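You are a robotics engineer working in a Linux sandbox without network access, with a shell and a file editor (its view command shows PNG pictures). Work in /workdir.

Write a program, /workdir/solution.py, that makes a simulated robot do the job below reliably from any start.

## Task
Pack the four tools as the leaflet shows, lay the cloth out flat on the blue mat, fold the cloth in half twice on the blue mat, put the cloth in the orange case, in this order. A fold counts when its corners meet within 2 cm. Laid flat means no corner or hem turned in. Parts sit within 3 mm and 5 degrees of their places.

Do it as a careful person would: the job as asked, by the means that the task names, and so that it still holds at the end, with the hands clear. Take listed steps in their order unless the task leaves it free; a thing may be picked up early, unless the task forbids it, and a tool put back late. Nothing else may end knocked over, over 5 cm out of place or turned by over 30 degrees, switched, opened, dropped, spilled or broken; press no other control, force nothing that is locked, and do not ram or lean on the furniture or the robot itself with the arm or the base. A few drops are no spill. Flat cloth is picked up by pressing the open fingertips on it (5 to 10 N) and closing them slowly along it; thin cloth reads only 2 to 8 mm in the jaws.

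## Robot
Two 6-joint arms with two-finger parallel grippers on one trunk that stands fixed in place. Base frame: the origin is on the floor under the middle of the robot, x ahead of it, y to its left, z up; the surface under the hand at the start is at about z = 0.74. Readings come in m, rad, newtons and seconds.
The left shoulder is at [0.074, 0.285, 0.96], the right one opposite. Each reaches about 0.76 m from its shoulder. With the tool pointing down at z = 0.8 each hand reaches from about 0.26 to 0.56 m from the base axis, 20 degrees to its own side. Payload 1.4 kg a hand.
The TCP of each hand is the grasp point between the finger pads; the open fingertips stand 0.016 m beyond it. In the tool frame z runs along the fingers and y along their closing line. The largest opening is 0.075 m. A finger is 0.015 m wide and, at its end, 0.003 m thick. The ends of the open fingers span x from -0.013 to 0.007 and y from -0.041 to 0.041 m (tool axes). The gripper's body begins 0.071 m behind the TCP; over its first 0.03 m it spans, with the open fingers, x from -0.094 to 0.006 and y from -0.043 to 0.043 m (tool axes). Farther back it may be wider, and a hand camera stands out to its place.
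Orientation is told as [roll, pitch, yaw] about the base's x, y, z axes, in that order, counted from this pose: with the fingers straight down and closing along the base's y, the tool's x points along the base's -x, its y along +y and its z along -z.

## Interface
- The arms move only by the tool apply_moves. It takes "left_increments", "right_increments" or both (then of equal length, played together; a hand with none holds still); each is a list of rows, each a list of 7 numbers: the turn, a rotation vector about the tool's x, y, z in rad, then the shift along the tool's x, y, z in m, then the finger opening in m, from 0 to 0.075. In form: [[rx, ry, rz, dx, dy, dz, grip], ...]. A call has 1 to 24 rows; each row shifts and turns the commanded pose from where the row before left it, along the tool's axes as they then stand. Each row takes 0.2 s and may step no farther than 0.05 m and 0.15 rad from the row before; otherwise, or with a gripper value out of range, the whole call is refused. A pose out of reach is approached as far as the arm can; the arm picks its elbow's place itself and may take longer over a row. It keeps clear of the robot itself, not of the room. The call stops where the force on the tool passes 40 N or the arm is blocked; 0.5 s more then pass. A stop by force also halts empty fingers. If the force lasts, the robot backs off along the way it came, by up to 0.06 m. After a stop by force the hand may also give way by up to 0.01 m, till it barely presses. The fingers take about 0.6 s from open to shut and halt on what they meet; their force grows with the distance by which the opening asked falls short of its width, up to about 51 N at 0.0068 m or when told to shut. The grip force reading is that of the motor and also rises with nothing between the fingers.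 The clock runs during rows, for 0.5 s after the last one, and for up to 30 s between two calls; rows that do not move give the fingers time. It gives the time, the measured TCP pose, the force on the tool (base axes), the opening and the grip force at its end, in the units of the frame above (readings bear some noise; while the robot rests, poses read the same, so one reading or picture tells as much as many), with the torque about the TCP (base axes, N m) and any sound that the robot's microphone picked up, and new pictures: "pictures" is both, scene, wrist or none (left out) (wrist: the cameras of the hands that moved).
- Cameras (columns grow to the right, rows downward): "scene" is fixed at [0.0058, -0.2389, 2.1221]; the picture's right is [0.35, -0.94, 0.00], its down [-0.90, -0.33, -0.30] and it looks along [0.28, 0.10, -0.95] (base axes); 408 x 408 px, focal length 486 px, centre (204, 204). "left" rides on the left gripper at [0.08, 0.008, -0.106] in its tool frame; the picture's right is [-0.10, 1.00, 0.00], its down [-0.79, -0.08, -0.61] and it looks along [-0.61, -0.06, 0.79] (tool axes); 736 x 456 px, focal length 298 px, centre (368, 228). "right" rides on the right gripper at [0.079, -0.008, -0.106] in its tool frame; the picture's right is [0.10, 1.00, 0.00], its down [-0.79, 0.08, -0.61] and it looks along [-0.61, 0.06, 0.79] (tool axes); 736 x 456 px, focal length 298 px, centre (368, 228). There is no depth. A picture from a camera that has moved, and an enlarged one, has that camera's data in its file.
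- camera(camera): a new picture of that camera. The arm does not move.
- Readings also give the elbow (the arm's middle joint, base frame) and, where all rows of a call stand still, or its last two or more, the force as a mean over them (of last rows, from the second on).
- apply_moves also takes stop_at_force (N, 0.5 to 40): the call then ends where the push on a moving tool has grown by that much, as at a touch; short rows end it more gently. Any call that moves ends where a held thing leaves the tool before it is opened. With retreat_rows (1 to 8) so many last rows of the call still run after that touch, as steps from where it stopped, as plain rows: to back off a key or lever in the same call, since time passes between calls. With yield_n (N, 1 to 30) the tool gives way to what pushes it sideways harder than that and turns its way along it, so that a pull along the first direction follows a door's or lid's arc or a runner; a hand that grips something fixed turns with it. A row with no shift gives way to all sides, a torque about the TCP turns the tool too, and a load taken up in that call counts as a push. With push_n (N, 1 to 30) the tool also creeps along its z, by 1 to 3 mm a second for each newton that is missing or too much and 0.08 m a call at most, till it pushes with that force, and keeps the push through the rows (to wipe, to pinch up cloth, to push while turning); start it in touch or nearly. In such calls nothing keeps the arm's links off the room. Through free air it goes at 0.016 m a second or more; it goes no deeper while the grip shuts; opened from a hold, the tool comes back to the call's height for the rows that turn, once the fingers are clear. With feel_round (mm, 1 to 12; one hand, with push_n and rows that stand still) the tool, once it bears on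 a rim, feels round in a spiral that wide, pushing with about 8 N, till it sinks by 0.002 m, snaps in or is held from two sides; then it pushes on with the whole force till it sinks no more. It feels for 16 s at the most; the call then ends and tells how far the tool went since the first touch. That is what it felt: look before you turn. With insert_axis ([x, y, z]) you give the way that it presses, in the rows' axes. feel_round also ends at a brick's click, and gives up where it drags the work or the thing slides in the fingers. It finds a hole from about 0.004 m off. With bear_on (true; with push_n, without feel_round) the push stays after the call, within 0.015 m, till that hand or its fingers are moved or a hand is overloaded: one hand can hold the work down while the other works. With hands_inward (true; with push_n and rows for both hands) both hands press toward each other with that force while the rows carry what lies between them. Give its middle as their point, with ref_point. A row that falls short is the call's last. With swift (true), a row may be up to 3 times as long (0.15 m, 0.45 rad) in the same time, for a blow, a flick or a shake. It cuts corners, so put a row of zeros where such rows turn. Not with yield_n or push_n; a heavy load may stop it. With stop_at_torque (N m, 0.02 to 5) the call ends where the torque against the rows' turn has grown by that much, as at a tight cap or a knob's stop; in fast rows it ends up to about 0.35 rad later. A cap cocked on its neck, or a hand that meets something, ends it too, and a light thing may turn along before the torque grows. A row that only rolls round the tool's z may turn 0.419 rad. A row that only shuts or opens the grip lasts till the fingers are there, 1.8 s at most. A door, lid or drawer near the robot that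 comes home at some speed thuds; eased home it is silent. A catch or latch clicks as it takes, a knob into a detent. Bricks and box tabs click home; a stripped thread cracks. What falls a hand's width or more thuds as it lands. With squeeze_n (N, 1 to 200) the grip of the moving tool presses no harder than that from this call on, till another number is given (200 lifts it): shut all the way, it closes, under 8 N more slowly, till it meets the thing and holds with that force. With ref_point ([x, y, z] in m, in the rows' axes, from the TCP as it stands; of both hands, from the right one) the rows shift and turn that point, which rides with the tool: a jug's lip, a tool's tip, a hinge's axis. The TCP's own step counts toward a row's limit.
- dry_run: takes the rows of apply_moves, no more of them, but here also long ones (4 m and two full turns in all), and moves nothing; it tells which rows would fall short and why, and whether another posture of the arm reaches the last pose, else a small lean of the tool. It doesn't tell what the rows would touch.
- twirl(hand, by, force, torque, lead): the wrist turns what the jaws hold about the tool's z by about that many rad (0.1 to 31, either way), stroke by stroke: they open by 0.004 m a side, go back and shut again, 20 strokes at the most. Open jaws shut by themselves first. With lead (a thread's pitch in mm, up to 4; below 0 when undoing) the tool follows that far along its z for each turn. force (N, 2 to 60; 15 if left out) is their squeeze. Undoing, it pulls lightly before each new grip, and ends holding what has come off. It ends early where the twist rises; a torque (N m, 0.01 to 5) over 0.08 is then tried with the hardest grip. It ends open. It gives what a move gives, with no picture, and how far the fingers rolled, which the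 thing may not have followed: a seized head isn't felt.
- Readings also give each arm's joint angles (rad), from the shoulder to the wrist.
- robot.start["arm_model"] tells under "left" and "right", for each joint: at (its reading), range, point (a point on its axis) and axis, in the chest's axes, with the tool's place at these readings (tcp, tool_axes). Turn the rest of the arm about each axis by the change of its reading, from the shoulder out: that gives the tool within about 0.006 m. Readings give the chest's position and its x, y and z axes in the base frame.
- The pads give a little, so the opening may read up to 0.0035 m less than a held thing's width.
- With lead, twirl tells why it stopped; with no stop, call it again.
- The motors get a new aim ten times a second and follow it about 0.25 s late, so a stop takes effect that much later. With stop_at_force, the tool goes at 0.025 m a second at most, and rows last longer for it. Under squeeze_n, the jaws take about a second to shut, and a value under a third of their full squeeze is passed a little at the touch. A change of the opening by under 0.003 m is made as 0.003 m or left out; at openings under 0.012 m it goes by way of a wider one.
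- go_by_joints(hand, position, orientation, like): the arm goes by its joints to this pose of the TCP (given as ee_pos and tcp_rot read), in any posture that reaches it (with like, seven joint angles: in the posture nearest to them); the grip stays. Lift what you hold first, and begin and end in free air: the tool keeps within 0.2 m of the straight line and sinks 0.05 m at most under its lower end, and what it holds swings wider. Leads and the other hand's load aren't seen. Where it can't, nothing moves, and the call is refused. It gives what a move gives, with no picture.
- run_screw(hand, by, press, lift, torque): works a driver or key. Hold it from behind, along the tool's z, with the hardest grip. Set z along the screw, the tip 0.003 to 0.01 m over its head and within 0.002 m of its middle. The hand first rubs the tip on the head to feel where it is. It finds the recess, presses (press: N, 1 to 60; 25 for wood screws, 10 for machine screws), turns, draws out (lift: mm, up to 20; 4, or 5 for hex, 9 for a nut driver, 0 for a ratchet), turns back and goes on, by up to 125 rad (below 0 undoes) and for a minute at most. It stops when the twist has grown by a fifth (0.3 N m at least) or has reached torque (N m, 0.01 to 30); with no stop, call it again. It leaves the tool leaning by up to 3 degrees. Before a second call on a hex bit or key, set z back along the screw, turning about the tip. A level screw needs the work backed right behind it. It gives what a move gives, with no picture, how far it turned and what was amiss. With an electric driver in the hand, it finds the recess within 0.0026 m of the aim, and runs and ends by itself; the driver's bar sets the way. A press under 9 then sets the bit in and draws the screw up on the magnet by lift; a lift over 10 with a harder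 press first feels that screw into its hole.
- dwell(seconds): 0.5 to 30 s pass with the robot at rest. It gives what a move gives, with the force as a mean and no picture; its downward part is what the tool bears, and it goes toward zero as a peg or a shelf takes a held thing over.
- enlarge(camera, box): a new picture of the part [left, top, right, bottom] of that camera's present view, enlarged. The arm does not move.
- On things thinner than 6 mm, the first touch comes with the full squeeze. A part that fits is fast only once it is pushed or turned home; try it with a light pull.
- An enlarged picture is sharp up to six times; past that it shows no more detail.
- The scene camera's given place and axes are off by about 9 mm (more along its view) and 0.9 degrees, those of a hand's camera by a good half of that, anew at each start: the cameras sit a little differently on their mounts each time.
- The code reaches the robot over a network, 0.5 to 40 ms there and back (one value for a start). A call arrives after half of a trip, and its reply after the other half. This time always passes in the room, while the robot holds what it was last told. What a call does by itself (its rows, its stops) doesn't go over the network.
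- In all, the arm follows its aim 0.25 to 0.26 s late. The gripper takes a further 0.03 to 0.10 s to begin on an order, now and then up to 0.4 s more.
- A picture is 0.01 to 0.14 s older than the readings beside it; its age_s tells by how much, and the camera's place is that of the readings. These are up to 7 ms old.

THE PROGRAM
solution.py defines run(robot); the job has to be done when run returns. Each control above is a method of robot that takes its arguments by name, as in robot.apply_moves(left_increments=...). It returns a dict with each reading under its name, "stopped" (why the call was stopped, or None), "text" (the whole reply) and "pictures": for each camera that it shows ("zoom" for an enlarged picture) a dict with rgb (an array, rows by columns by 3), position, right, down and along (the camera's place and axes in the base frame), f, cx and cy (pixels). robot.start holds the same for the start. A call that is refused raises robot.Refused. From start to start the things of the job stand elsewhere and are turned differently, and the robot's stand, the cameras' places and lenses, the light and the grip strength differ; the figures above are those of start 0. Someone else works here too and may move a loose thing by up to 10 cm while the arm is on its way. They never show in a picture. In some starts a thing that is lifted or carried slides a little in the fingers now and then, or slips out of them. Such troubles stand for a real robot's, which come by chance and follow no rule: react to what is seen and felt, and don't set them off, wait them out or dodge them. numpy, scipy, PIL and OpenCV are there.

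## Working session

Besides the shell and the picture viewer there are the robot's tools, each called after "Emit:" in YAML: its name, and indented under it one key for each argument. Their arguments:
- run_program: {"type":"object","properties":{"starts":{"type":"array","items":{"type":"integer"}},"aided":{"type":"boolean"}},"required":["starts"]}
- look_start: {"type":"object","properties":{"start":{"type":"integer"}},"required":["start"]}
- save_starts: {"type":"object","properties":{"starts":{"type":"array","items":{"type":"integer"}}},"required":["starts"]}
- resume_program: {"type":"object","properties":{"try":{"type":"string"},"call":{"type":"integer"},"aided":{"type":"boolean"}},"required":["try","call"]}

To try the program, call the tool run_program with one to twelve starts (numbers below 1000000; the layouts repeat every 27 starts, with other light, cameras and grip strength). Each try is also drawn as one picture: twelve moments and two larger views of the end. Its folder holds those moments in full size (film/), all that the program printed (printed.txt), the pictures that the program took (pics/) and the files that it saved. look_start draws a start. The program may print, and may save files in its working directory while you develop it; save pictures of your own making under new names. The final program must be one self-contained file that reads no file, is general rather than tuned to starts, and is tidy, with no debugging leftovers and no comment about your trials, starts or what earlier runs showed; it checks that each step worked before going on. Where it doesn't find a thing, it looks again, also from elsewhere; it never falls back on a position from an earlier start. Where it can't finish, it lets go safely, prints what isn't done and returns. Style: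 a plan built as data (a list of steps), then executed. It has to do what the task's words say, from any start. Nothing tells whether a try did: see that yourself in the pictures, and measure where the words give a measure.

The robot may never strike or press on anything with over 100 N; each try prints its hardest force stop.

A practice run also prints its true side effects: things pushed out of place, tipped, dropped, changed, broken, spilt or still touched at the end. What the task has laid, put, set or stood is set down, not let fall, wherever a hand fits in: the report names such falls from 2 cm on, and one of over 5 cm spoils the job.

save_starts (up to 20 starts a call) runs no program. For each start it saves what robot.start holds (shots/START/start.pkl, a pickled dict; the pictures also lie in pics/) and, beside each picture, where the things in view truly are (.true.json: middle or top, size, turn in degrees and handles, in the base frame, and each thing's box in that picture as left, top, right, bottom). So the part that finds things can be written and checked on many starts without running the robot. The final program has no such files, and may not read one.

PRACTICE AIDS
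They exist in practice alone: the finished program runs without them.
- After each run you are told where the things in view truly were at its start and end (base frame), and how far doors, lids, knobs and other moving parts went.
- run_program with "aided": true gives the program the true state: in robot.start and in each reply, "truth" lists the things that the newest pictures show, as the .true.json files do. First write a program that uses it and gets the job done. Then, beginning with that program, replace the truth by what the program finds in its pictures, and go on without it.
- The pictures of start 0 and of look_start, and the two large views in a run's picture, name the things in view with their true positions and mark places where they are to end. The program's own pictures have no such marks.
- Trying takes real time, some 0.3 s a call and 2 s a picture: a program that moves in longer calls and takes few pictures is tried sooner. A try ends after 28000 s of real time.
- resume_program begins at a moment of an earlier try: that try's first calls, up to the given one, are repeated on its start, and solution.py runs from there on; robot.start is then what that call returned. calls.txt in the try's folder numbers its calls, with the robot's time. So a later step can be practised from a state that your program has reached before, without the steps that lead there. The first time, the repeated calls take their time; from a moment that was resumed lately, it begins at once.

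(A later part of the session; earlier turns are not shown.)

```bash
cd /workdir/dev; cat src/30_arm.py src/40_rig.py
```

```text
# ------------------------------------------------------------- calibration

OFFSET, SAG, BASE_SHIFT, BASE_TURN, MOUNT_SHIFT, MOUNT_TURN = (
    slice(0, 6), slice(6, 12), slice(12, 15), slice(15, 18), slice(18, 21), slice(21, 24))
MODEL_MEAN = np.r_[np.zeros(6), np.radians([0, 0.05, 0.1, 0.22, 0.3, 0]), 0, 0, 0, 0, -0.017, 0, np.zeros(6)]
MODEL_SPREAD = np.r_[np.radians([1, 1, 1, 2.5, 2.5, 3]), np.radians([0.01, 0.05, 0.15, 0.2, 0.4, 0.05]),
                     0.025, 0.025, 0.008, 0.006, 0.006, 0.04, [0.006] * 3, [0.008] * 3]
VIEW_SPREAD = np.diag(np.r_[[0.0006] * 3, [0.002] * 3] ** 2)
STIFFNESS = np.array([80, 80, 80, 12, 12, 12.0])
PLAY_BY_TRAVEL = np.radians([-0.12, 0, 0, 0, -0.04, -0.05])
PLAY_BY_WEIGHT = np.radians([0, 0, 0, 0.12, 0.09, 0.1])


class Arm:
    """One arm: its readings, its command, and a model of where its hand and camera truly are."""

    def __init__(self, hand, start):
        self.hand = hand
        self.model = MODEL_MEAN.copy()
        self.spread = np.diag(MODEL_SPREAD ** 2)
        self.sightings = []
        self.tip_sights = None
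        self.travel = np.zeros(6)
        self.q = None
        self.read(start)
        self.command, self.adrift = self.reading, False
        self.grip = min(self.opening, OPEN)
        camera = View(start["pictures"][hand])
        self.gain = camera.gain
        p, R = self.reading
        self.mount = R.T @ (camera.p - p), R.T @ camera.R

    def read(self, reply):
        hand = self.hand
        self.reading = (np.array(reply[hand + "_ee_pos"], float),
                        Rotation.from_euler("xyz", reply[hand + "_tcp_rot"]).as_matrix() @ DOWN)
        self.angles = [float(angle) for angle in reply[hand + "_joint angles"]]
        q = inverse(hand, *self.reading)
        if joint_room(q) < -0.05:
            q = np.delete(self.angles, 2)
        if self.q is not None:
            self.travel = np.clip(self.travel + (q - self.q) / 0.003, -1, 1)
        self.q = q
        self.opening = reply[hand + "_opening"]
        self.force = np.array(reply.get(hand + "_mean force", reply[hand + "_contact_force"]), float)

    def slack(self, q, travel):
        torque = gravity_torque(self.hand, q)
        return (self.model[OFFSET] + self.model[SAG] * torque + PLAY_BY_TRAVEL * travel
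                + PLAY_BY_WEIGHT * np.tanh(torque / 0.05))

    def true_pose(self, q, travel=0):
        p, R, points, axes = forward(self.hand, q + self.slack(q, travel))
        turn, base = exp_rot(self.model[BASE_TURN]), shoulder(self.hand)
        shift = base + self.model[BASE_SHIFT] - turn @ base
        return p @ turn.T + shift, turn @ R, points @ turn.T + shift, axes @ turn.T

    @property
    def pose(self):
        return self.true_pose(self.q, self.travel)[:2]

    def joints_for(self, p, R):
        """The joint readings at which the hand truly has a pose."""
        turn, base = exp_rot(self.model[BASE_TURN]), shoulder(self.hand)
        q = inverse(self.hand, base + (p - base - self.model[BASE_SHIFT]) @ turn, turn.T @ R)
        return q - self.slack(q - self.model[OFFSET], 0)

    def strained(self, q, force):
        """The posture to command so that the soft arm, held up in the posture q, pushes with its fingertips."""
        p, R, points, axes = forward(self.hand, q)
        return q + np.cross(axes, (p + TIP * R[..., 2])[..., None, :] - points) @ force / STIFFNESS

    def pressing(self, p, R, newtons, sideways=(0.0, 0.0)):
        return self.true_pose(self.strained(self.joints_for(p, R), at(sideways, -newtons)))[:2]

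    @property
    def holding(self):
        return self.grip == 0 and self.opening > 0.0006

    @property
    def tip(self):
        p, R = self.pose
        return p + TIP * R[:, 2]

    @property
    def balls(self):
        return link_balls(*self.true_pose(self.q))

    def solids(self, with_camera):
        p, R = self.pose
        return [s @ R.T + p for s in finger_solids(self.opening) + HAND_BODY + HAND_CAMERA * with_camera]

    def lens(self):
        """The camera's place and axes in the tool frame."""
        return self.mount[0] + self.model[MOUNT_SHIFT], exp_rot(self.model[MOUNT_TURN]) @ self.mount[1]

    def camera(self, q, travel):
        """The camera's true pose and the slopes of that pose by the model's values."""
        p, R, points, axes = self.true_pose(q, travel)
        lens_p, lens_R = self.lens()
        eye = p + R @ lens_p
        slopes = np.zeros((6, len(self.model)))
        slopes[:, OFFSET] = np.hstack([np.cross(axes, eye - points), axes]).T
        slopes[:, SAG] = slopes[:, OFFSET] * gravity_torque(self.hand, q)
        slopes[:3, BASE_SHIFT] = np.eye(3)
        slopes[:, BASE_TURN] = np.hstack([np.cross(np.eye(3), eye - points[0]), np.eye(3)]).T
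        slopes[:3, MOUNT_SHIFT] = slopes[3:, MOUNT_TURN] = R
        return eye, R @ lens_R, slopes

    def learn(self, view, evidence):
        """Take in a view that was registered on the mat."""
        information, gradient = evidence
        soften = np.linalg.inv(np.eye(6) + information @ VIEW_SPREAD)
        self.sightings.append((self.q, self.travel, view.p, view.R, soften @ information, soften @ gradient))
        self.refit()

    def refit(self):
        for _ in range(3):
            normal = np.diag(MODEL_SPREAD ** -2.0)
            pull = normal @ (self.model - MODEL_MEAN)
            for q, travel, seen_p, seen_R, information, gradient in self.sightings:
                p, R, slopes = self.camera(q, travel)
                gap = np.r_[p - seen_p, log_rot(R @ seen_R.T)]
                normal += slopes.T @ information @ slopes
                pull += slopes.T @ (information @ gap + gradient)
            self.spread = np.linalg.inv(normal)
            self.model = self.model - self.spread @ pull


# ------------------------------------------------------------------ motion

class Rig:
    """Moves and looks in true coordinates."""

    def __init__(self, robot):
        self.robot = robot
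        self.arms = {hand: Arm(hand, robot.start) for hand in SIDE}
        self.mat = None
        self.blocks, self.jammed = {}, False
        DBG.start(self)  #dbg

    def take_in(self, reply):
        for arm in self.arms.values():
            arm.read(reply)

    def play(self, tracks, **options):
        """One call of rows that lead through tracks; tell whether all of them ran."""
        ways = {hand: [(*self.arms[hand].command, self.arms[hand].grip)] + track for hand, track in tracks.items()}
        rows = {hand + "_increments": [np.r_[log_rot(R0.T @ R), R0.T @ (p - p0), np.clip(grip, 0, OPEN)].round(7).tolist()
                                       for (p0, R0, _), (p, R, grip) in zip(way, way[1:])] for hand, way in ways.items()}
        reply = self.robot.apply_moves(pictures="none", **rows, **options)
        self.take_in(reply)
        shortfalls = {key.split()[0]: str(note) for key, note in reply.items() if "out of reach" in key}
        notes = " ".join([reply["stopped"] or "", *shortfalls.values()])
        last = min(map(int, re.findall(r"row (\d+)", notes)), default=24)
        for hand, way in ways.items():
            arm = self.arms[hand]
            (p0, R0, _), (p, R, arm.grip) = way[:max(last, 1) + 1][-2:]
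            short = re.search(r"short by ([\d.]+) m", shortfalls.get(hand, ""))
            share = min(float(short[1]) / (norm(p - p0) + 1e-9), 1) if short else 0
            arm.command = arm.reading if reply["stopped"] else (p + share * (p0 - p), R @ exp_rot(share * log_rot(R.T @ R0)))
            arm.adrift |= bool(notes.strip())
        self.jammed = "other arm" in notes
        return not notes.strip()

    def follow(self, tracks, rest=0, **options):
        """Follow lists of (reading position, reading axes, opening), one list a hand; tell whether all of it ran."""
        tracks = {hand: track + track[-1:] * rest for hand, track in tracks.items()}
        return all(self.play({hand: track[first:first + 24] for hand, track in tracks.items()}, **options)
                   for first in range(0, len(next(iter(tracks.values()))), 24))

    def recover(self):
        """After a call that was cut short, in free air: part jammed arms, and tell the robot where its aim is taken to be."""
        if self.jammed:
            self.follow({hand: [(arm.command[0] + [0.0, 0.02 * SIDE[hand], 0.008], arm.command[1], arm.grip)]
                         for hand, arm in self.arms.items()})
        for hand, arm in self.arms.items():
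            if arm.adrift:
                p, R = arm.command
                try:
                    self.take_in(self.robot.go_by_joints(hand=hand, position=p.tolist(), like=arm.angles,
                                                         orientation=Rotation.from_matrix(R @ DOWN).as_euler("xyz").tolist()))
                    arm.adrift = False
                except self.robot.Refused as refusal:
                    DBG.log("!! refused", refusal)  #dbg
                    continue

    def trace(self, stops, step=0.035, rows=1, **options):
        """Take hands straight from stop to stop; each maps a hand to its true (position, axes, opening or None)."""
        tracks = {hand: [] for hand in stops[0]}
        last = {hand: (*self.arms[hand].command, self.arms[hand].grip) for hand in tracks}
        for stop in stops:
            ways, count = {}, rows
            for hand, (p, R, grip) in stop.items():
                before, q = last[hand], self.arms[hand].joints_for(np.asarray(p, float), R)
                if joint_room(q) < -0.02:
                    raise Trouble("a pose is out of the %s arm's reach" % hand)
                last[hand] = (*forward(hand, q)[:2], before[2] if grip is None else grip)
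                shift, turn = last[hand][0] - before[0], log_rot(before[1].T @ last[hand][1])
                ways[hand] = before, shift, turn, last[hand][2] - before[2]
                count = max(count, int(np.ceil(max(norm(shift) / step, norm(turn) / 0.14))))
            for hand, ((p, R, grip), shift, turn, widening) in ways.items():
                tracks[hand] += [(p + u * shift, R @ exp_rot(u * turn), grip + u * widening)
                                 for u in np.linspace(0, 1, count + 1)[1:]]
        return self.follow(tracks, **options)

    def go(self, hand, p, R, grip=None, **options):
        return self.trace([{hand: (p, R, grip)}], **options)

    def set_grip(self, hand, grip, rows=1, **options):
        arm = self.arms[hand]
        return self.follow({hand: [(*arm.command, width) for width in np.linspace(arm.grip, grip, rows + 1)[1:]]},
                           **options)

    def settle(self, poses, within=0.0008, tries=4):
        """Correct the commands till the hands truly rest at their poses."""
        for _ in range(tries):
            tracks = {}
            for hand, (p, R) in poses.items():
                arm = self.arms[hand]
                shift, turn = p - arm.pose[0], log_rot(R @ arm.pose[1].T)
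                DBG.log("settle", hand, np.round(shift * 1000, 1), np.round(np.degrees(turn), 1))  #dbg
                if norm(shift) > within or norm(turn) > 20 * within:
                    share = min(0.9, 0.03 / (norm(shift) + 1e-9), 0.1 / (norm(turn) + 1e-9))
                    tracks[hand] = [(arm.command[0] + share * shift, exp_rot(share * turn) @ arm.command[1], arm.grip)]
            if not tracks:
                break
            self.follow(tracks)

    def look(self, hand, window=None, learn=True):
        """A picture from a hand's camera, placed by the arm's model and, where it shows, by the mat."""
        arm = self.arms[hand]
        if window is None:
            picture = self.robot.camera(camera=hand)["pictures"][hand]
        else:
            picture = self.robot.enlarge(camera=hand, box=[int(round(b)) for b in window])["pictures"]["zoom"]
        view = View(picture, arm.gain)
        view.p, view.R, slopes = arm.camera(arm.q, arm.travel)
        other = self.arms[OTHER[hand]]
        links = [centre + box(*[(-radius, radius)] * 3) * 0.8 for centre, radius in zip(other.balls, BALL_RADII)]
        solids = arm.solids(False) + other.solids(True) + links[len(HAND_BALLS):] + [PLATFORM]
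        view.blocked = grown(view.shadow(solids), view.f / 45)
        if learn and window is None and self.mat is not None:
            before = view.p, view.R  #dbg
            evidence = register(view, self.mat, slopes @ arm.spread @ slopes.T + 2 * VIEW_SPREAD)
            DBG.log("register", hand, evidence is not None, np.round((view.p - before[0]) * 1000, 1), np.round(np.degrees(log_rot(view.R @ before[1].T)), 2))  #dbg
            if evidence:
                arm.learn(view, evidence)
        DBG.view(hand, view, picture)  #dbg
        return view

    def room(self, pose, balls, opening, blocks):
        """The least gap between an arm, in each of many postures, and some blocks."""
        p, R, count, gap = pose[0], pose[1], len(HAND_BALLS), np.ones(len(balls))
        for block in blocks:
            gaps = block.distance(balls[:, :-3]) - BALL_RADII[:-3]
            of_hand = gaps[:, :count].min(1)
            near = of_hand < 0.025 + opening / 2
            of_hand[near] = block.distance(carried(hand_points(round(opening * 1000)), p[near], R[near])).min(1)
            gap = np.min([gap, of_hand, gaps[:, count:].min(1)], 0)
        return gap

    def gaps(self, postures, opening, skip=(), commands=None):
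        """For many postures of one arm or both: each arm's room, and the gap between the arms.

        The robot keeps clear of itself where it reckons its commanded postures to be, so those gaps count too.
        """
        found, balls, count = [], {}, len(HAND_BALLS)
        blocks = BODY + [block for name, block in self.blocks.items() if name not in skip]
        for hand, arm in self.arms.items():
            pose = arm.true_pose(np.reshape(postures.get(hand, arm.q), (-1, 6)))
            reckoned = forward(hand, np.reshape((commands or postures).get(hand, arm.q), (-1, 6)))
            true, told = balls[hand] = np.array([link_balls(*pose), link_balls(*reckoned)])
            if hand in postures:
                own = np.concatenate([told[:, -6:], reckoned[2][:, :1], reckoned[2][:, :1] - 0.08 * UP], 1)
                found.append(np.min([ball_gap(told[:, :count], own, BALL_RADII[:count, None] + 0.045),
                                     carried(HAND_CORNERS, *pose[:2])[..., 2].min(1) - MAT_Z + 0.008,
                                     self.room(pose, true, opening, blocks), self.room(reckoned, told, opening, BODY)], 0))
        if not set(skip) & set(SIDE):
            found.append(ball_gap(*balls.values(), BALL_RADII[:, None] + BALL_RADII).min(0))
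        return np.stack(found, -1).reshape(next(iter(postures.values())).shape[:-1] + (-1,))

    def lack(self, postures, opening, skip=(), gap=0.018, slack=0.07, commands=None):
        """How much postures lack room or reach: zero if they have plenty, one if they have none to spare."""
        reach = np.stack([joint_room(q) for q in (commands or postures).values()], -1)
        gaps = self.gaps(postures, opening, skip, commands)
        return norm(np.maximum(1 - np.concatenate([gaps / gap, reach / slack], -1), 0))

    def posed(self, wishes, last=None, opening=0.0, **options):
        """Poses for {hand: (fingertips, attitude)} that have room, with attitudes near these and the last ones.

        Gives the poses by hand, and how much they lack room.
        """
        tips, wanted = (np.array(values, float) for values in zip(*wishes.values()))
        last = np.array([attitude((last[hand] if last else self.arms[hand].pose)[1]) for hand in wishes])
        last[:, 0] = wanted[:, 0] + wrap(last[:, 0] - wanted[:, 0])

        def poses(angles):
            axes = aim(*parts(angles))
            return {hand: (tips[k] - TIP * axes[..., k, :, 2], axes[..., k, :, :]) for k, hand in enumerate(wishes)}

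        def lack(angles):
            return self.lack({hand: self.arms[hand].joints_for(*pose) for hand, pose in poses(angles).items()},
                             opening, **options)

        def cost(angles):
            return ((angles - wanted) ** 2 + 0.5 * (angles - last) ** 2).sum((1, 2)) + 6 * lack(angles) ** 2

        best = minimise(cost, np.linspace(wanted, last, 4), 0.3)
        return poses(best), lack(best)

    def carry(self, stops, grip=None, skip=(), **options):
        """Take hands through stops of {hand: (fingertips, attitude)}, leaning and turning them where room needs it."""
        goals, poses = [], None
        for stop in stops:
            poses, lack = self.posed(stop, poses, max(grip or 0, *(self.arms[hand].grip for hand in stop)), skip=skip)
            if lack > 0.7: DBG.log("tight", round(lack, 2), {h: (np.round(g[0], 3).tolist(), np.round(np.degrees(attitude(g[1]))).tolist(), round(joint_room(self.arms[h].joints_for(*g)), 2)) for h, g in poses.items()}, np.round(self.gaps({h: self.arms[h].joints_for(*g) for h, g in poses.items()}, 0), 3))  #dbg
            if lack > 1.5:
                raise Trouble("the arms have no room for a move")
            goals.append({hand: (*pose, grip) for hand, pose in poses.items()})
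        for _ in range(3):
            if self.trace(goals, **options):
                return
            self.recover()
            away = [sum(norm(p - self.arms[hand].pose[0]) for hand, (p, _, _) in goal.items()) for goal in goals]
            goals = goals[min(int(np.argmin(away)) + 1, len(goals) - 1):]
        raise Trouble("the arms were stopped on their way")

    def shift(self, hands, *steps, **options):
        """Move fingertips to offsets from where they are, keeping the hands' attitudes where there is room."""
        now = {hand: (self.arms[hand].tip, attitude(self.arms[hand].pose[1])) for hand in hands}
        self.carry([{hand: (tip + step, angles) for hand, (tip, angles) in now.items()} for step in steps], **options)

    def viewpoint(self, hand, points, distances, upright=1.0, away_from=(), lowest=0.84, count=4000):
        """A tool pose from which the hand's camera sees points well, from other directions than the given eyes."""
        arm = self.arms[hand]
        points = np.asarray(points, float)
        middle = points.mean(0)
        lens_p, lens_R = arm.lens()
        draw = np.random.default_rng(len(away_from)).uniform
        heading = bearing(middle - shoulder(hand)) + draw(-1.0, 1.0, count)
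        angles = np.c_[heading, -draw(-0.5, 1.2, count), draw(-1.3, 1.3, count) * draw(0, 1, count)]
        axes = Rotation.from_euler("ZYZ", angles).as_matrix() @ DOWN
        camera = View({"rgb": np.zeros((456, 736, 3)), "f": 297.6, "cx": 368, "cy": 228, "position": lens_p,
                       **dict(zip(("right", "down", "along"), lens_R.T))}, 1.0)
        camera.blocked = grown(camera.shadow(finger_solids(arm.grip) + HAND_BODY), 12)
        spot = lens_p + unit(camera.sight(draw((200, 30), (536, 260), (count, 2))) @ lens_R.T) * draw(
            *distances, (count, 1))
        tcp = middle - np.einsum("nij,nj->ni", axes, spot)
        eyes = tcp + axes @ lens_p
        pixels = camera.pixels(np.einsum("nji,nmj->nmi", axes, points - tcp[:, None]))
        seen = camera.free(pixels) & ((pixels > 12) & (pixels < camera.size - 12)).all(-1)
        rays = unit(points - eyes[:, None])
        ledge = (PLATFORM[-1, 2] - eyes[:, None, 2]) / np.minimum(rays[..., 2], -1e-3)
        seen &= (eyes[:, None, 0] + ledge * rays[..., 0] > PLATFORM[-1, 0] + 0.01) | (points[:, 2] > PLATFORM[-1, 2])
        for centre, radius in zip(self.arms[OTHER[hand]].balls, BALL_RADII):
            depth = np.einsum("nmi,ni->nm", rays, centre - eyes)
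            seen &= (norm(centre - eyes)[:, None] ** 2 - depth ** 2 > radius ** 2) | (depth < 0)
        score = (4 * seen.mean(1) + 2 * upright * -rays[..., 2].mean(1) - 0.5 * norm(eyes - middle) / distances[1]
                 - 0.3 * norm(tcp - arm.pose[0]) - 0.1 * np.abs(angles[:, 2]))
        for eye in away_from:
            score += 2 * np.minimum(norm(unit(eyes - middle) - unit(eye - middle)), 0.5)
        postures = arm.joints_for(tcp, axes)
        order = [i for i in np.argsort(-score) if tcp[i, 2] > lowest and joint_room(postures[i]) > 0.05]
        for first in range(0, len(order), 100):
            some = np.array(order[first:first + 100])
            for i in some[self.gaps({hand: postures[some]}, arm.grip).min(1) > 0.03]:
                DBG.log("viewpoint", hand, np.round(tcp[i], 2), np.round(angles[i], 2), seen[i].mean())  #dbg
                return tcp[i], axes[i]
        raise Trouble("no place to look from")

    def route(self, goals, opening):
        """Postures, by step and hand, that lead through free air to the goals' poses; None if no way is found."""
        arms = [self.arms[hand] for hand in goals]
        start = np.array([inverse(arm.hand, *arm.command) for arm in arms])
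        end = np.array([arm.joints_for(np.asarray(p, float), R) for arm, (p, R, _) in zip(arms, goals.values())])

        def way(detours, count):
            bends = np.maximum(1 - 3 * np.abs(np.linspace(0, 1, count)[:, None] - [1 / 3, 2 / 3]), 0)
            return np.linspace(start, end, count) + np.einsum("ck,...khj->...chj", bends, detours)

        def spare(postures):
            """How far each step is from having too little room, which may be less near a tight start or end."""
            by_hand = dict(zip(goals, np.moveaxis(postures, -2, 0)))
            heights = [self.arms[hand].true_pose(q)[0][..., 2:] - MAT_Z - 0.035 for hand, q in by_hand.items()]
            gaps = np.concatenate([self.gaps(by_hand, opening), joint_room(postures) / 2, *heights], -1)
            run = 0.04 * np.cumsum(np.abs(np.diff(postures, axis=-3, prepend=postures[..., :1, :, :])).max((-1, -2)), -1)
            need = np.minimum(gaps[..., :1, :] + run[..., None], gaps[..., -1:, :] + (run[..., -1:] - run)[..., None])
            return (gaps - np.minimum(need, 0.025) + 0.004).min(-1), gaps.min(-1)

        def cost(detours):
            postures = way(detours, 22)
            length = norm(np.diff(postures, axis=1) * [1.5, 1.5, 1.5, 1, 1, 0.7]).max(-1).sum(-1)
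            return length + 60 * np.maximum(-spare(postures)[0], 0).sum(-1)

        best = np.zeros((2,) + start.shape)
        if spare(way(best, 40))[0].min() < 0:
            lifts = np.array([[inverse(arm.hand, forward(arm.hand, q)[0] + 0.03 * UP, forward(arm.hand, q)[1]) - q
                               for arm, q in zip(arms, postures)] for postures in (start, end)]).clip(-0.2, 0.2)
            waits = np.array([start - end, end - start]) / 3
            seeds = [high * lifts + waits * np.reshape(wait, (2, 1, 1)) for high in (0, 1.5, 3, 5)
                     for wait in itertools.product((0, 1), repeat=2)]
            for spread in (0.15, 0.5):
                best = minimise(cost, seeds + [best], spread, rounds=4, count=40)
                if spare(way(best, 40))[0].min() > -0.006:
                    break
        postures = way(best, 121)
        margin, gaps = spare(postures)
        DBG.log("travel", list(goals), round(np.abs(best).max(), 2), round(margin.min(), 3), round(gaps.min(), 3))  #dbg
        return postures if margin.min() > -0.012 and gaps.min() > min(0.003, gaps[[0, -1]].min() - 0.006) else None

    def travel(self, goals, rest=0, parking=False):
        """Take hands through free air to their true (position, axes, opening or None), keeping clear of things."""
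        grips = {hand: self.arms[hand].grip if grip is None else grip for hand, (_, _, grip) in goals.items()}
        for attempt in range(3):
            self.recover()
            postures = self.route(goals, max(*grips.values(), *(self.arms[hand].grip for hand in goals)))
            if postures is None:
                idle = [hand for hand in SIDE if not self.arms[hand].holding and (len(goals) == 2 or hand not in goals)]
                if attempt >= len(idle) or parking:
                    break
                self.park(idle[attempt])
                continue
            poses = [forward(hand, postures[:, k])[:2] for k, hand in enumerate(goals)]
            picked = [0]
            for i in range(1, len(postures)):
                if i + 1 == len(postures) or any(
                        norm(p[i + 1] - p[picked[-1]]) > 0.046 or norm(log_rot(R[picked[-1]].T @ R[i + 1])) > 0.145
                        for p, R in poses):
                    picked.append(i)
            if self.follow({hand: [(p[i], R[i], grips[hand]) for i in picked[1:]] for hand, (p, R) in zip(goals, poses)},
                           rest=rest):
                return
        raise Trouble("no clear way for the %s arm" % " and ".join(goals))

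    def park(self, hand):
        self.travel({hand: (np.array([0.3, 0.42 * SIDE[hand], 1.0]), aim(0.3 * SIDE[hand], 0.3), None)}, parking=True)

    def survey(self, hand, points, distances, **options):
        self.travel({hand: (*self.viewpoint(hand, points, distances, **options), None)}, rest=1)
        return self.look(hand)
```

```bash
cd /workdir/dev; cat src/60_sheet.py src/75_fold.py src/05_dbg.py
```

```text
# ------------------------------------------------------- the cloth's outline

CLOTH = 0.308
AHEAD = np.array([1.0, 0.0])


class Corner:
    """A convex point of the cloth's outline; its flaw is below one if it looks like a free corner."""

    def __init__(self, sheet, index):
        self.index, self.point = index, sheet.rim[index]
        self.stretches = [sheet.stretch(index, way) for way in (1, -1)]
        self.lengths = [norm(stretch[-1] - stretch[0]) for stretch in self.stretches]
        self.inward = unit(sum(unit(sheet.walk(index, way, 0.03)[-1] - self.point) for way in (1, -1)))
        fits = [self.fitted([sheet.walk(index, way, reach)[3:] for way in (1, -1)]) for reach in (0.045, 0.08)]
        self.flaw, self.angle, self.apex = min(fits, key=lambda fit: fit[0])

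    def fitted(self, arms):
        ways = np.array([unit(arm[len(arm) // 2:].mean(0) - arm[:len(arm) // 2].mean(0)) for arm in arms])
        angle = np.arccos(np.clip(ways[0] @ ways[1], -1, 1))
        gaps = [normal @ (arm.mean(0) - self.point) for normal, arm in zip(left_of(ways), arms)]
        apex = self.point + np.linalg.lstsq(left_of(ways), gaps, rcond=0.1)[0]
        bluntness = (self.point - apex) @ self.inward
        flaws = (angle - np.pi / 2) / 0.4, max(bluntness - 0.003, 0) / 0.008, max(0.06 - min(self.lengths), 0) / 0.03
        return np.linalg.norm(flaws), angle, apex


class Sheet:
    """The patch of the table that the cloth covers in all of some views; its rim runs anticlockwise."""

    CELL, RIM_STEP = 0.0015, 0.002
    ORIGIN, CELLS = np.array([0.15, -0.62]), (920, 420)

    def __init__(self, views, level=MAT_Z + 0.002):
        rows, columns = np.indices(self.CELLS)
        grid = at(self.ORIGIN + self.CELL * np.dstack([columns, rows]), level)
        cloth, self.bare = np.zeros(self.CELLS, bool), np.zeros(self.CELLS, bool)
        for view in views:
            pixels = view.pixels(grid)
            inside = ((pixels > 1) & (pixels < view.size - 2)).all(-1)
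            pixels = pixels[inside]
            free, yellow = view.free(pixels), is_cloth(view.rgb)
            cloth[inside] |= free & (view.sample(yellow, pixels) > 0.5)
            self.bare[inside] |= free & (view.sample(~yellow & ~is_yellowish(view.rgb), pixels) > 0.5)
        found = patches(grown(grown(cloth & ~self.bare, -1), 1), 0.002 / self.CELL ** 2)
        if not found:
            raise Trouble("the cloth is not in view")
        self.views, self.mask = views, ndimage.binary_fill_holes(found[0])
        self.area = self.mask.sum() * self.CELL ** 2
        inside, outside = (cv2.distanceTransform(m.astype(np.uint8), cv2.DIST_L2, 5) for m in (self.mask, ~self.mask))
        self.depths = (inside - outside) * self.CELL
        self.hidden = self.spots(grown(self.mask, 3) & grown(~cloth & ~self.bare & ~self.mask, -1))
        rim = ndimage.gaussian_filter1d(outline(self.mask)[0][::-1] * self.CELL + self.ORIGIN, 1.2, 0, mode="wrap")
        run = np.r_[0, np.cumsum(norm(np.diff(rim, axis=0)))]
        self.rim = np.array([np.interp(np.arange(0, run[-1], self.RIM_STEP), run, x) for x in rim.T]).T
        self.middle = self.spots(self.mask).mean(0)
        DBG.dump("sheet", dict(rim=self.rim, views=[getattr(v, "n", 0) for v in views], hidden=self.hidden))  #dbg

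    def spots(self, mask):
        return self.ORIGIN + self.CELL * np.argwhere(mask)[:, ::-1]

    def depth(self, points):
        """How far points lie inside the rim."""
        cells = (np.asarray(points) - self.ORIGIN) / self.CELL
        return ndimage.map_coordinates(self.depths, [cells[..., 1], cells[..., 0]], order=1, mode="nearest")

    def walk(self, index, way, length):
        return self.rim[(index + way * np.arange(int(length / self.RIM_STEP))) % len(self.rim)]

    def stretch(self, index, way):
        """The rim from a point on, for as long as it runs straight."""
        points = self.walk(index, way, 1.25 * CLOTH)
        offsets = points - points[0]
        chords = unit(offsets)
        strays = np.abs(np.tril(left_of(chords) @ offsets.T)).max(1)
        bent = np.flatnonzero(strays > 0.008 + 0.03 * norm(offsets))
        if not len(bent):
            return points
        last = np.abs(offsets[:bent[0]] @ left_of(chords[bent[0]])).argmax()
        return points[:max(last, bent[0] - 20, 2) + 1]

    def corners(self):
        back, ahead = (unit(np.roll(self.rim, k, 0) - self.rim) for k in (9, -9))
        turn = np.arctan2((left_of(-back) * ahead).sum(1), (-back * ahead).sum(1))
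        peaks = (turn == ndimage.maximum_filter1d(turn, 21, mode="wrap")) & (turn > 0.6)
        return [Corner(self, index) for index in np.flatnonzero(peaks)]

    def footing(self, tips, sideways, reach):
        """The least shift that puts fingertips, lying along sideways, wholly on the cloth."""
        ends = np.vstack([tips + 0.007 * sideways, tips - 0.007 * sideways])
        shifts = box(*[np.arange(-reach, reach + 1e-6, 0.002)] * 2, (0,))[:, :2]
        depth = self.depth(ends + shifts[:, None]).min(1)
        return shifts[(norm(shifts) + 6 * np.maximum(0.006 - depth, 0)).argmin()]

    def frame(self, ahead=AHEAD):
        """The corners of the least rectangle around the rim, anticlockwise from the near right one, facing ahead."""
        points = cv2.boxPoints(cv2.minAreaRect((self.rim * 1000).astype(np.float32))) / 1000.0
        offsets = points - points.mean(0)
        return points[np.argsort(wrap(bearing(offsets) - bearing(ahead)))]

    def quad(self, ahead=AHEAD):
        """The rim's outermost points toward the frame's corners."""
        frame = self.frame(ahead)
        outward = unit(frame - np.roll(frame, 1, 0)) + unit(frame - np.roll(frame, -1, 0))
        return self.rim[(self.rim @ outward.T).argmax(0)]

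    def sides(self, ahead=AHEAD):
        """The lengths of the quad's right, far, left and near side, and how far the rim caves in and bulges at each."""
        quad = self.quad(ahead)
        depths = self.depth(np.linspace(quad, np.roll(quad, -1, 0), 21, axis=1)[:, 2:-2])
        DBG.log("sides", *[np.round(x * 1000).astype(int) for x in (norm(np.roll(quad, -1, 0) - quad), -depths.min(1), depths.max(1))], round(self.area / CLOTH ** 2, 3), np.round(self.middle, 3))  #dbg
        return norm(np.roll(quad, -1, 0) - quad), -depths.min(1), depths.max(1)

    def differs(self, view, near, radius=0.06):
        """Whether a new view shows the cloth elsewhere around a spot."""
        points = near + box(*[np.linspace(-radius, radius, 25)] * 2, (0,))[:, :2]
        depth, pixels = self.depth(points), view.pixels(at(points, MAT_Z))
        inside = view.free(pixels) & (depth > 0.006)
        return (inside & (view.sample(is_cloth(view.rgb), pixels) < 0.5)).sum() > max(5, 0.2 * inside.sum())


# ------------------------------------------------ folding and stowing the cloth

WIDE_PINCH = ((0.066, 8.5),)
DIAGONAL = CLOTH / np.sqrt(2)


def check_fold(sheet, breadth):
    """Make sure that the outline is half a cloth long, and of the given breadth."""
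    lengths, dents, _ = sheet.sides()
    errors = lengths - [CLOTH / 2, breadth, CLOTH / 2, breadth]
    if errors.min() < -0.03 or errors.max() > 0.025 or dents.max() > 0.02:
        raise Trouble("the fold is not neat")
    return sheet


def fold_once(rig, sheet):
    """Lift the cloth by its middle line and lay it down doubled, with the crease at the far side."""
    near_right, far_right, far_left, near_left = sheet.quad()
    middles = {"right": (near_right + far_right) / 2, "left": (near_left + far_left) / 2}
    across = unit(middles["left"] - middles["right"])
    take_cloth(rig, sheet, [Pinch(hand, middles[hand] - 0.014 * SIDE[hand] * across, left_of(across), -2 * SIDE[hand] * across,
                                  play=0.1, leeway=0.0) for hand in SIDE], WIDE_PINCH, exactly=True)
    DBG.cloth("pinched"); rig.look("left", learn=False); rig.look("right", learn=False)  #dbg
    site = site_on_mat(rig, [0.38, 0.0], np.array([CLOTH / 4, CLOTH / 2]))
    lay_out(rig, CLOTH / 2 - 0.015, site + (CLOTH / 4 - 0.015) * AHEAD, AHEAD, left_of(AHEAD), slack=-0.004, floor=0.008)
    topple_ridge(rig, SIDE, AHEAD)
    return watch_mat(rig)


def hang_by_corner(rig):
    """Raise the closed corner, tilting the hand so that the cloth hangs from it like a shut book."""
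    arm = rig.arms["right"]
    tip, heading = arm.tip, attitude(arm.pose[1])[0]
    rig.carry([{"right": (at(tip[:2] - back * along(heading), MAT_Z + z), (heading, tilt, 0))} for back, z, tilt in (
        (0.005, 0.06, 0.15), (0.03, 0.13, 0.45), (0.06, 0.19, 0.7), (0.07, DIAGONAL + 0.04, 0.8))], step=0.025, rest=1)


def lay_by_corner(rig, middle, side, floor):
    """Lay the hanging cloth around middle: its free corners first, its closed one at the far left (1) or right (-1)."""
    way, length = along(side * np.pi / 4), DIAGONAL - 0.018
    free_corner = middle - way * DIAGONAL / 2

    def stop(share, z, upright):
        return {"right": (at(free_corner + share * length * way, floor + z), (-side * upright * np.pi / 4, 0.8 * upright, 0))}

    rig.carry([stop(0.05, DIAGONAL + 0.04, 1.0)], step=0.025, rest=2)
    DBG.cloth("hung"); rig.look("right", learn=False); rig.survey("left", [rig.arms["right"].tip, rig.arms["right"].tip - length * UP], (0.25, 0.35), upright=-0.5); rig.park("left")  #dbg
    rig.carry([stop(*values) for values in ((0.08, length, 1.0), (0.38, 0.145, 0.85), (0.7, 0.08, 0.55), (0.93, 0.035, 0.2),
                                            (1.02, 0.012, 0.0))], step=0.018)
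    DBG.cloth("laid"); rig.look("right", learn=False)  #dbg
    topple_ridge(rig, ["right"], side * left_of(AHEAD))


def fold_again(rig, sheet):
    """Lift the doubled cloth by the middle of its crease, which shuts it like a book, and lay it on its side."""
    rig.park("left")
    right, left = sheet.quad()[1:3]
    inward = left_of(unit(left - right))
    crease = (left + right) / 2
    crease = crease - sheet.depth([crease])[0] * inward
    take_cloth(rig, sheet, [Pinch("right", crease + 0.016 * inward, left_of(inward), -2 * inward, play=0.1, leeway=0.0)],
               WIDE_PINCH, exactly=True)
    DBG.cloth("pinched"); rig.look("right", learn=False)  #dbg
    hang_by_corner(rig)
    lay_by_corner(rig, site_on_mat(rig, [0.38, -0.02], CLOTH / 4 + 0.03), -1, MAT_Z)
    return watch_mat(rig)


np.set_printoptions(legacy='1.25',suppress=True,linewidth=200)
import pickle as _pickle, time as _time, json as _json
def _freeze(o):
    if isinstance(o,dict): return {k:_freeze(v) for k,v in o.items()}
    if type(o) in(list,tuple): return type(o)(_freeze(v) for v in o)
    if globals().get(type(o).__name__) is type(o) and hasattr(o,'__dict__'): return {'__cls__':type(o).__name__,**_freeze(vars(o))}
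    return o
def _thaw(o):
    if isinstance(o,dict):
        d={k:_thaw(v) for k,v in o.items()}
        if '__cls__' in d:
            c=globals()[d.pop('__cls__')];x=c.__new__(c);vars(x).update(d);return x
        return d
    if type(o) in(list,tuple): return type(o)(_thaw(v) for v in o)
    return o
class _Proxy:
    def __init__(s,r): s._r=r; s.start=r.start; s.Refused=r.Refused
    def __getattr__(s,n):
        f=getattr(s._r,n)
        def g(**k):
            t=_time.time(); r=f(**k); DBG.n+=1; DBG.real+=_time.time()-t
            if r.get('truth'):
                for x in r['truth']: DBG.truth[x['name']]=x
            if 'time_s' in r: DBG.t=r['time_s']
            odd=[f'{a}: {r[a]}' for a in r if 'out of reach' in a or 'sound' in a or 'heard' in a]
            if r.get('stopped'): odd.append('STOP '+r['stopped'])
            if odd and n!='dry_run': DBG.log('!!',*odd)
            return r
        return g
class _Dbg:
    f=None;n=0;t=0;real=0;truth={};k=0;t0=_time.time()
    def start(s,rig):
        s.rig=rig; s.raw=rig.robot; s.scene=getattr(s,'scene',None) or rig.robot.start['pictures']['scene']; rig.robot=_Proxy(rig.robot); s.f=open('dbg.txt','w')
        for x in rig.robot.start.get('truth') or []: s.truth[x['name']]=x
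    def log(s,*a):
        print(f'[{s.n} {s.t:.0f}s {_time.time()-s.t0:.0f}r]',*a,file=s.f,flush=True)
    def view(s,hand,v,pic):
        a=s.rig.arms.get(hand)
        d=dict(hand=hand,n=s.n,p=v.p,R=v.R,f=v.f,centre=v.centre,gain=v.gain,mat=s.rig.mat,truth=dict(s.truth))
        if a: d.update(pose=a.pose,lens=a.lens(),opening=a.opening,q=a.q,model=a.model,poses={h:(b.pose,b.opening) for h,b in s.rig.arms.items()})
        _pickle.dump(d,open(f'v{s.n:04d}.pkl','wb')); v.n=s.n
    def cloth(s,tag):
        c=s.truth.get('cloth')
        if c: s.log('cloth',tag,(np.array(c['own_corners'])*1000).round().astype(int).tolist(),c['lies_open'],c['top_z'])
    def image(s,name,im):
        cv2.imwrite(f'd{s.n:04d}_{name}.jpg',np.clip(im,0,255).astype(np.uint8)[...,::-1] if im.ndim==3 else np.clip(im,0,255).astype(np.uint8),[cv2.IMWRITE_JPEG_QUALITY,90])
    def dump(s,name,obj): _pickle.dump(_freeze(obj),open(f'{name}{s.n:04d}.pkl','wb'))
    def checkpoint(s,**extra):
        s.rig.robot.dwell(seconds=0.5)
        st=dict(arms={h:vars(a) for h,a in s.rig.arms.items()},rig={k:v for k,v in vars(s.rig).items() if k not in('robot','arms','reply')},n=s.n,t=s.t,extra=extra,truth=s.truth,scene=dict(position=s.scene['position']))
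        _pickle.dump(_freeze(st),open(f'state{s.n:04d}.pkl','wb')); s.log('checkpoint',s.n,*extra)
    def resume(s,robot,path):
        st=_thaw(_pickle.load(open(path,'rb')));rig=Rig.__new__(Rig);vars(rig).update(st['rig']);rig.robot=robot;rig.jammed=False;rig.arms={}
        for h,d in st['arms'].items(): rig.arms[h]=Arm.__new__(Arm);rig.arms[h].adrift=False;vars(rig.arms[h]).update(d)
        s.truth=st['truth'];s.n=st['n'];s.scene=st['scene'];s.start(rig)
        return rig,st['extra']
DBG=_Dbg()

def _guard(f):
    def run(robot):
        try: f(robot)
        except Exception as e:
            import traceback;DBG.log(traceback.format_exc());print('EXC',repr(e)[:100],[x.lineno for x in traceback.extract_tb(e.__traceback__)])
    return run
def where(e):
    import traceback;return [f'{x.name}:{x.lineno}' for x in traceback.extract_tb(e.__traceback__)][1:]
```

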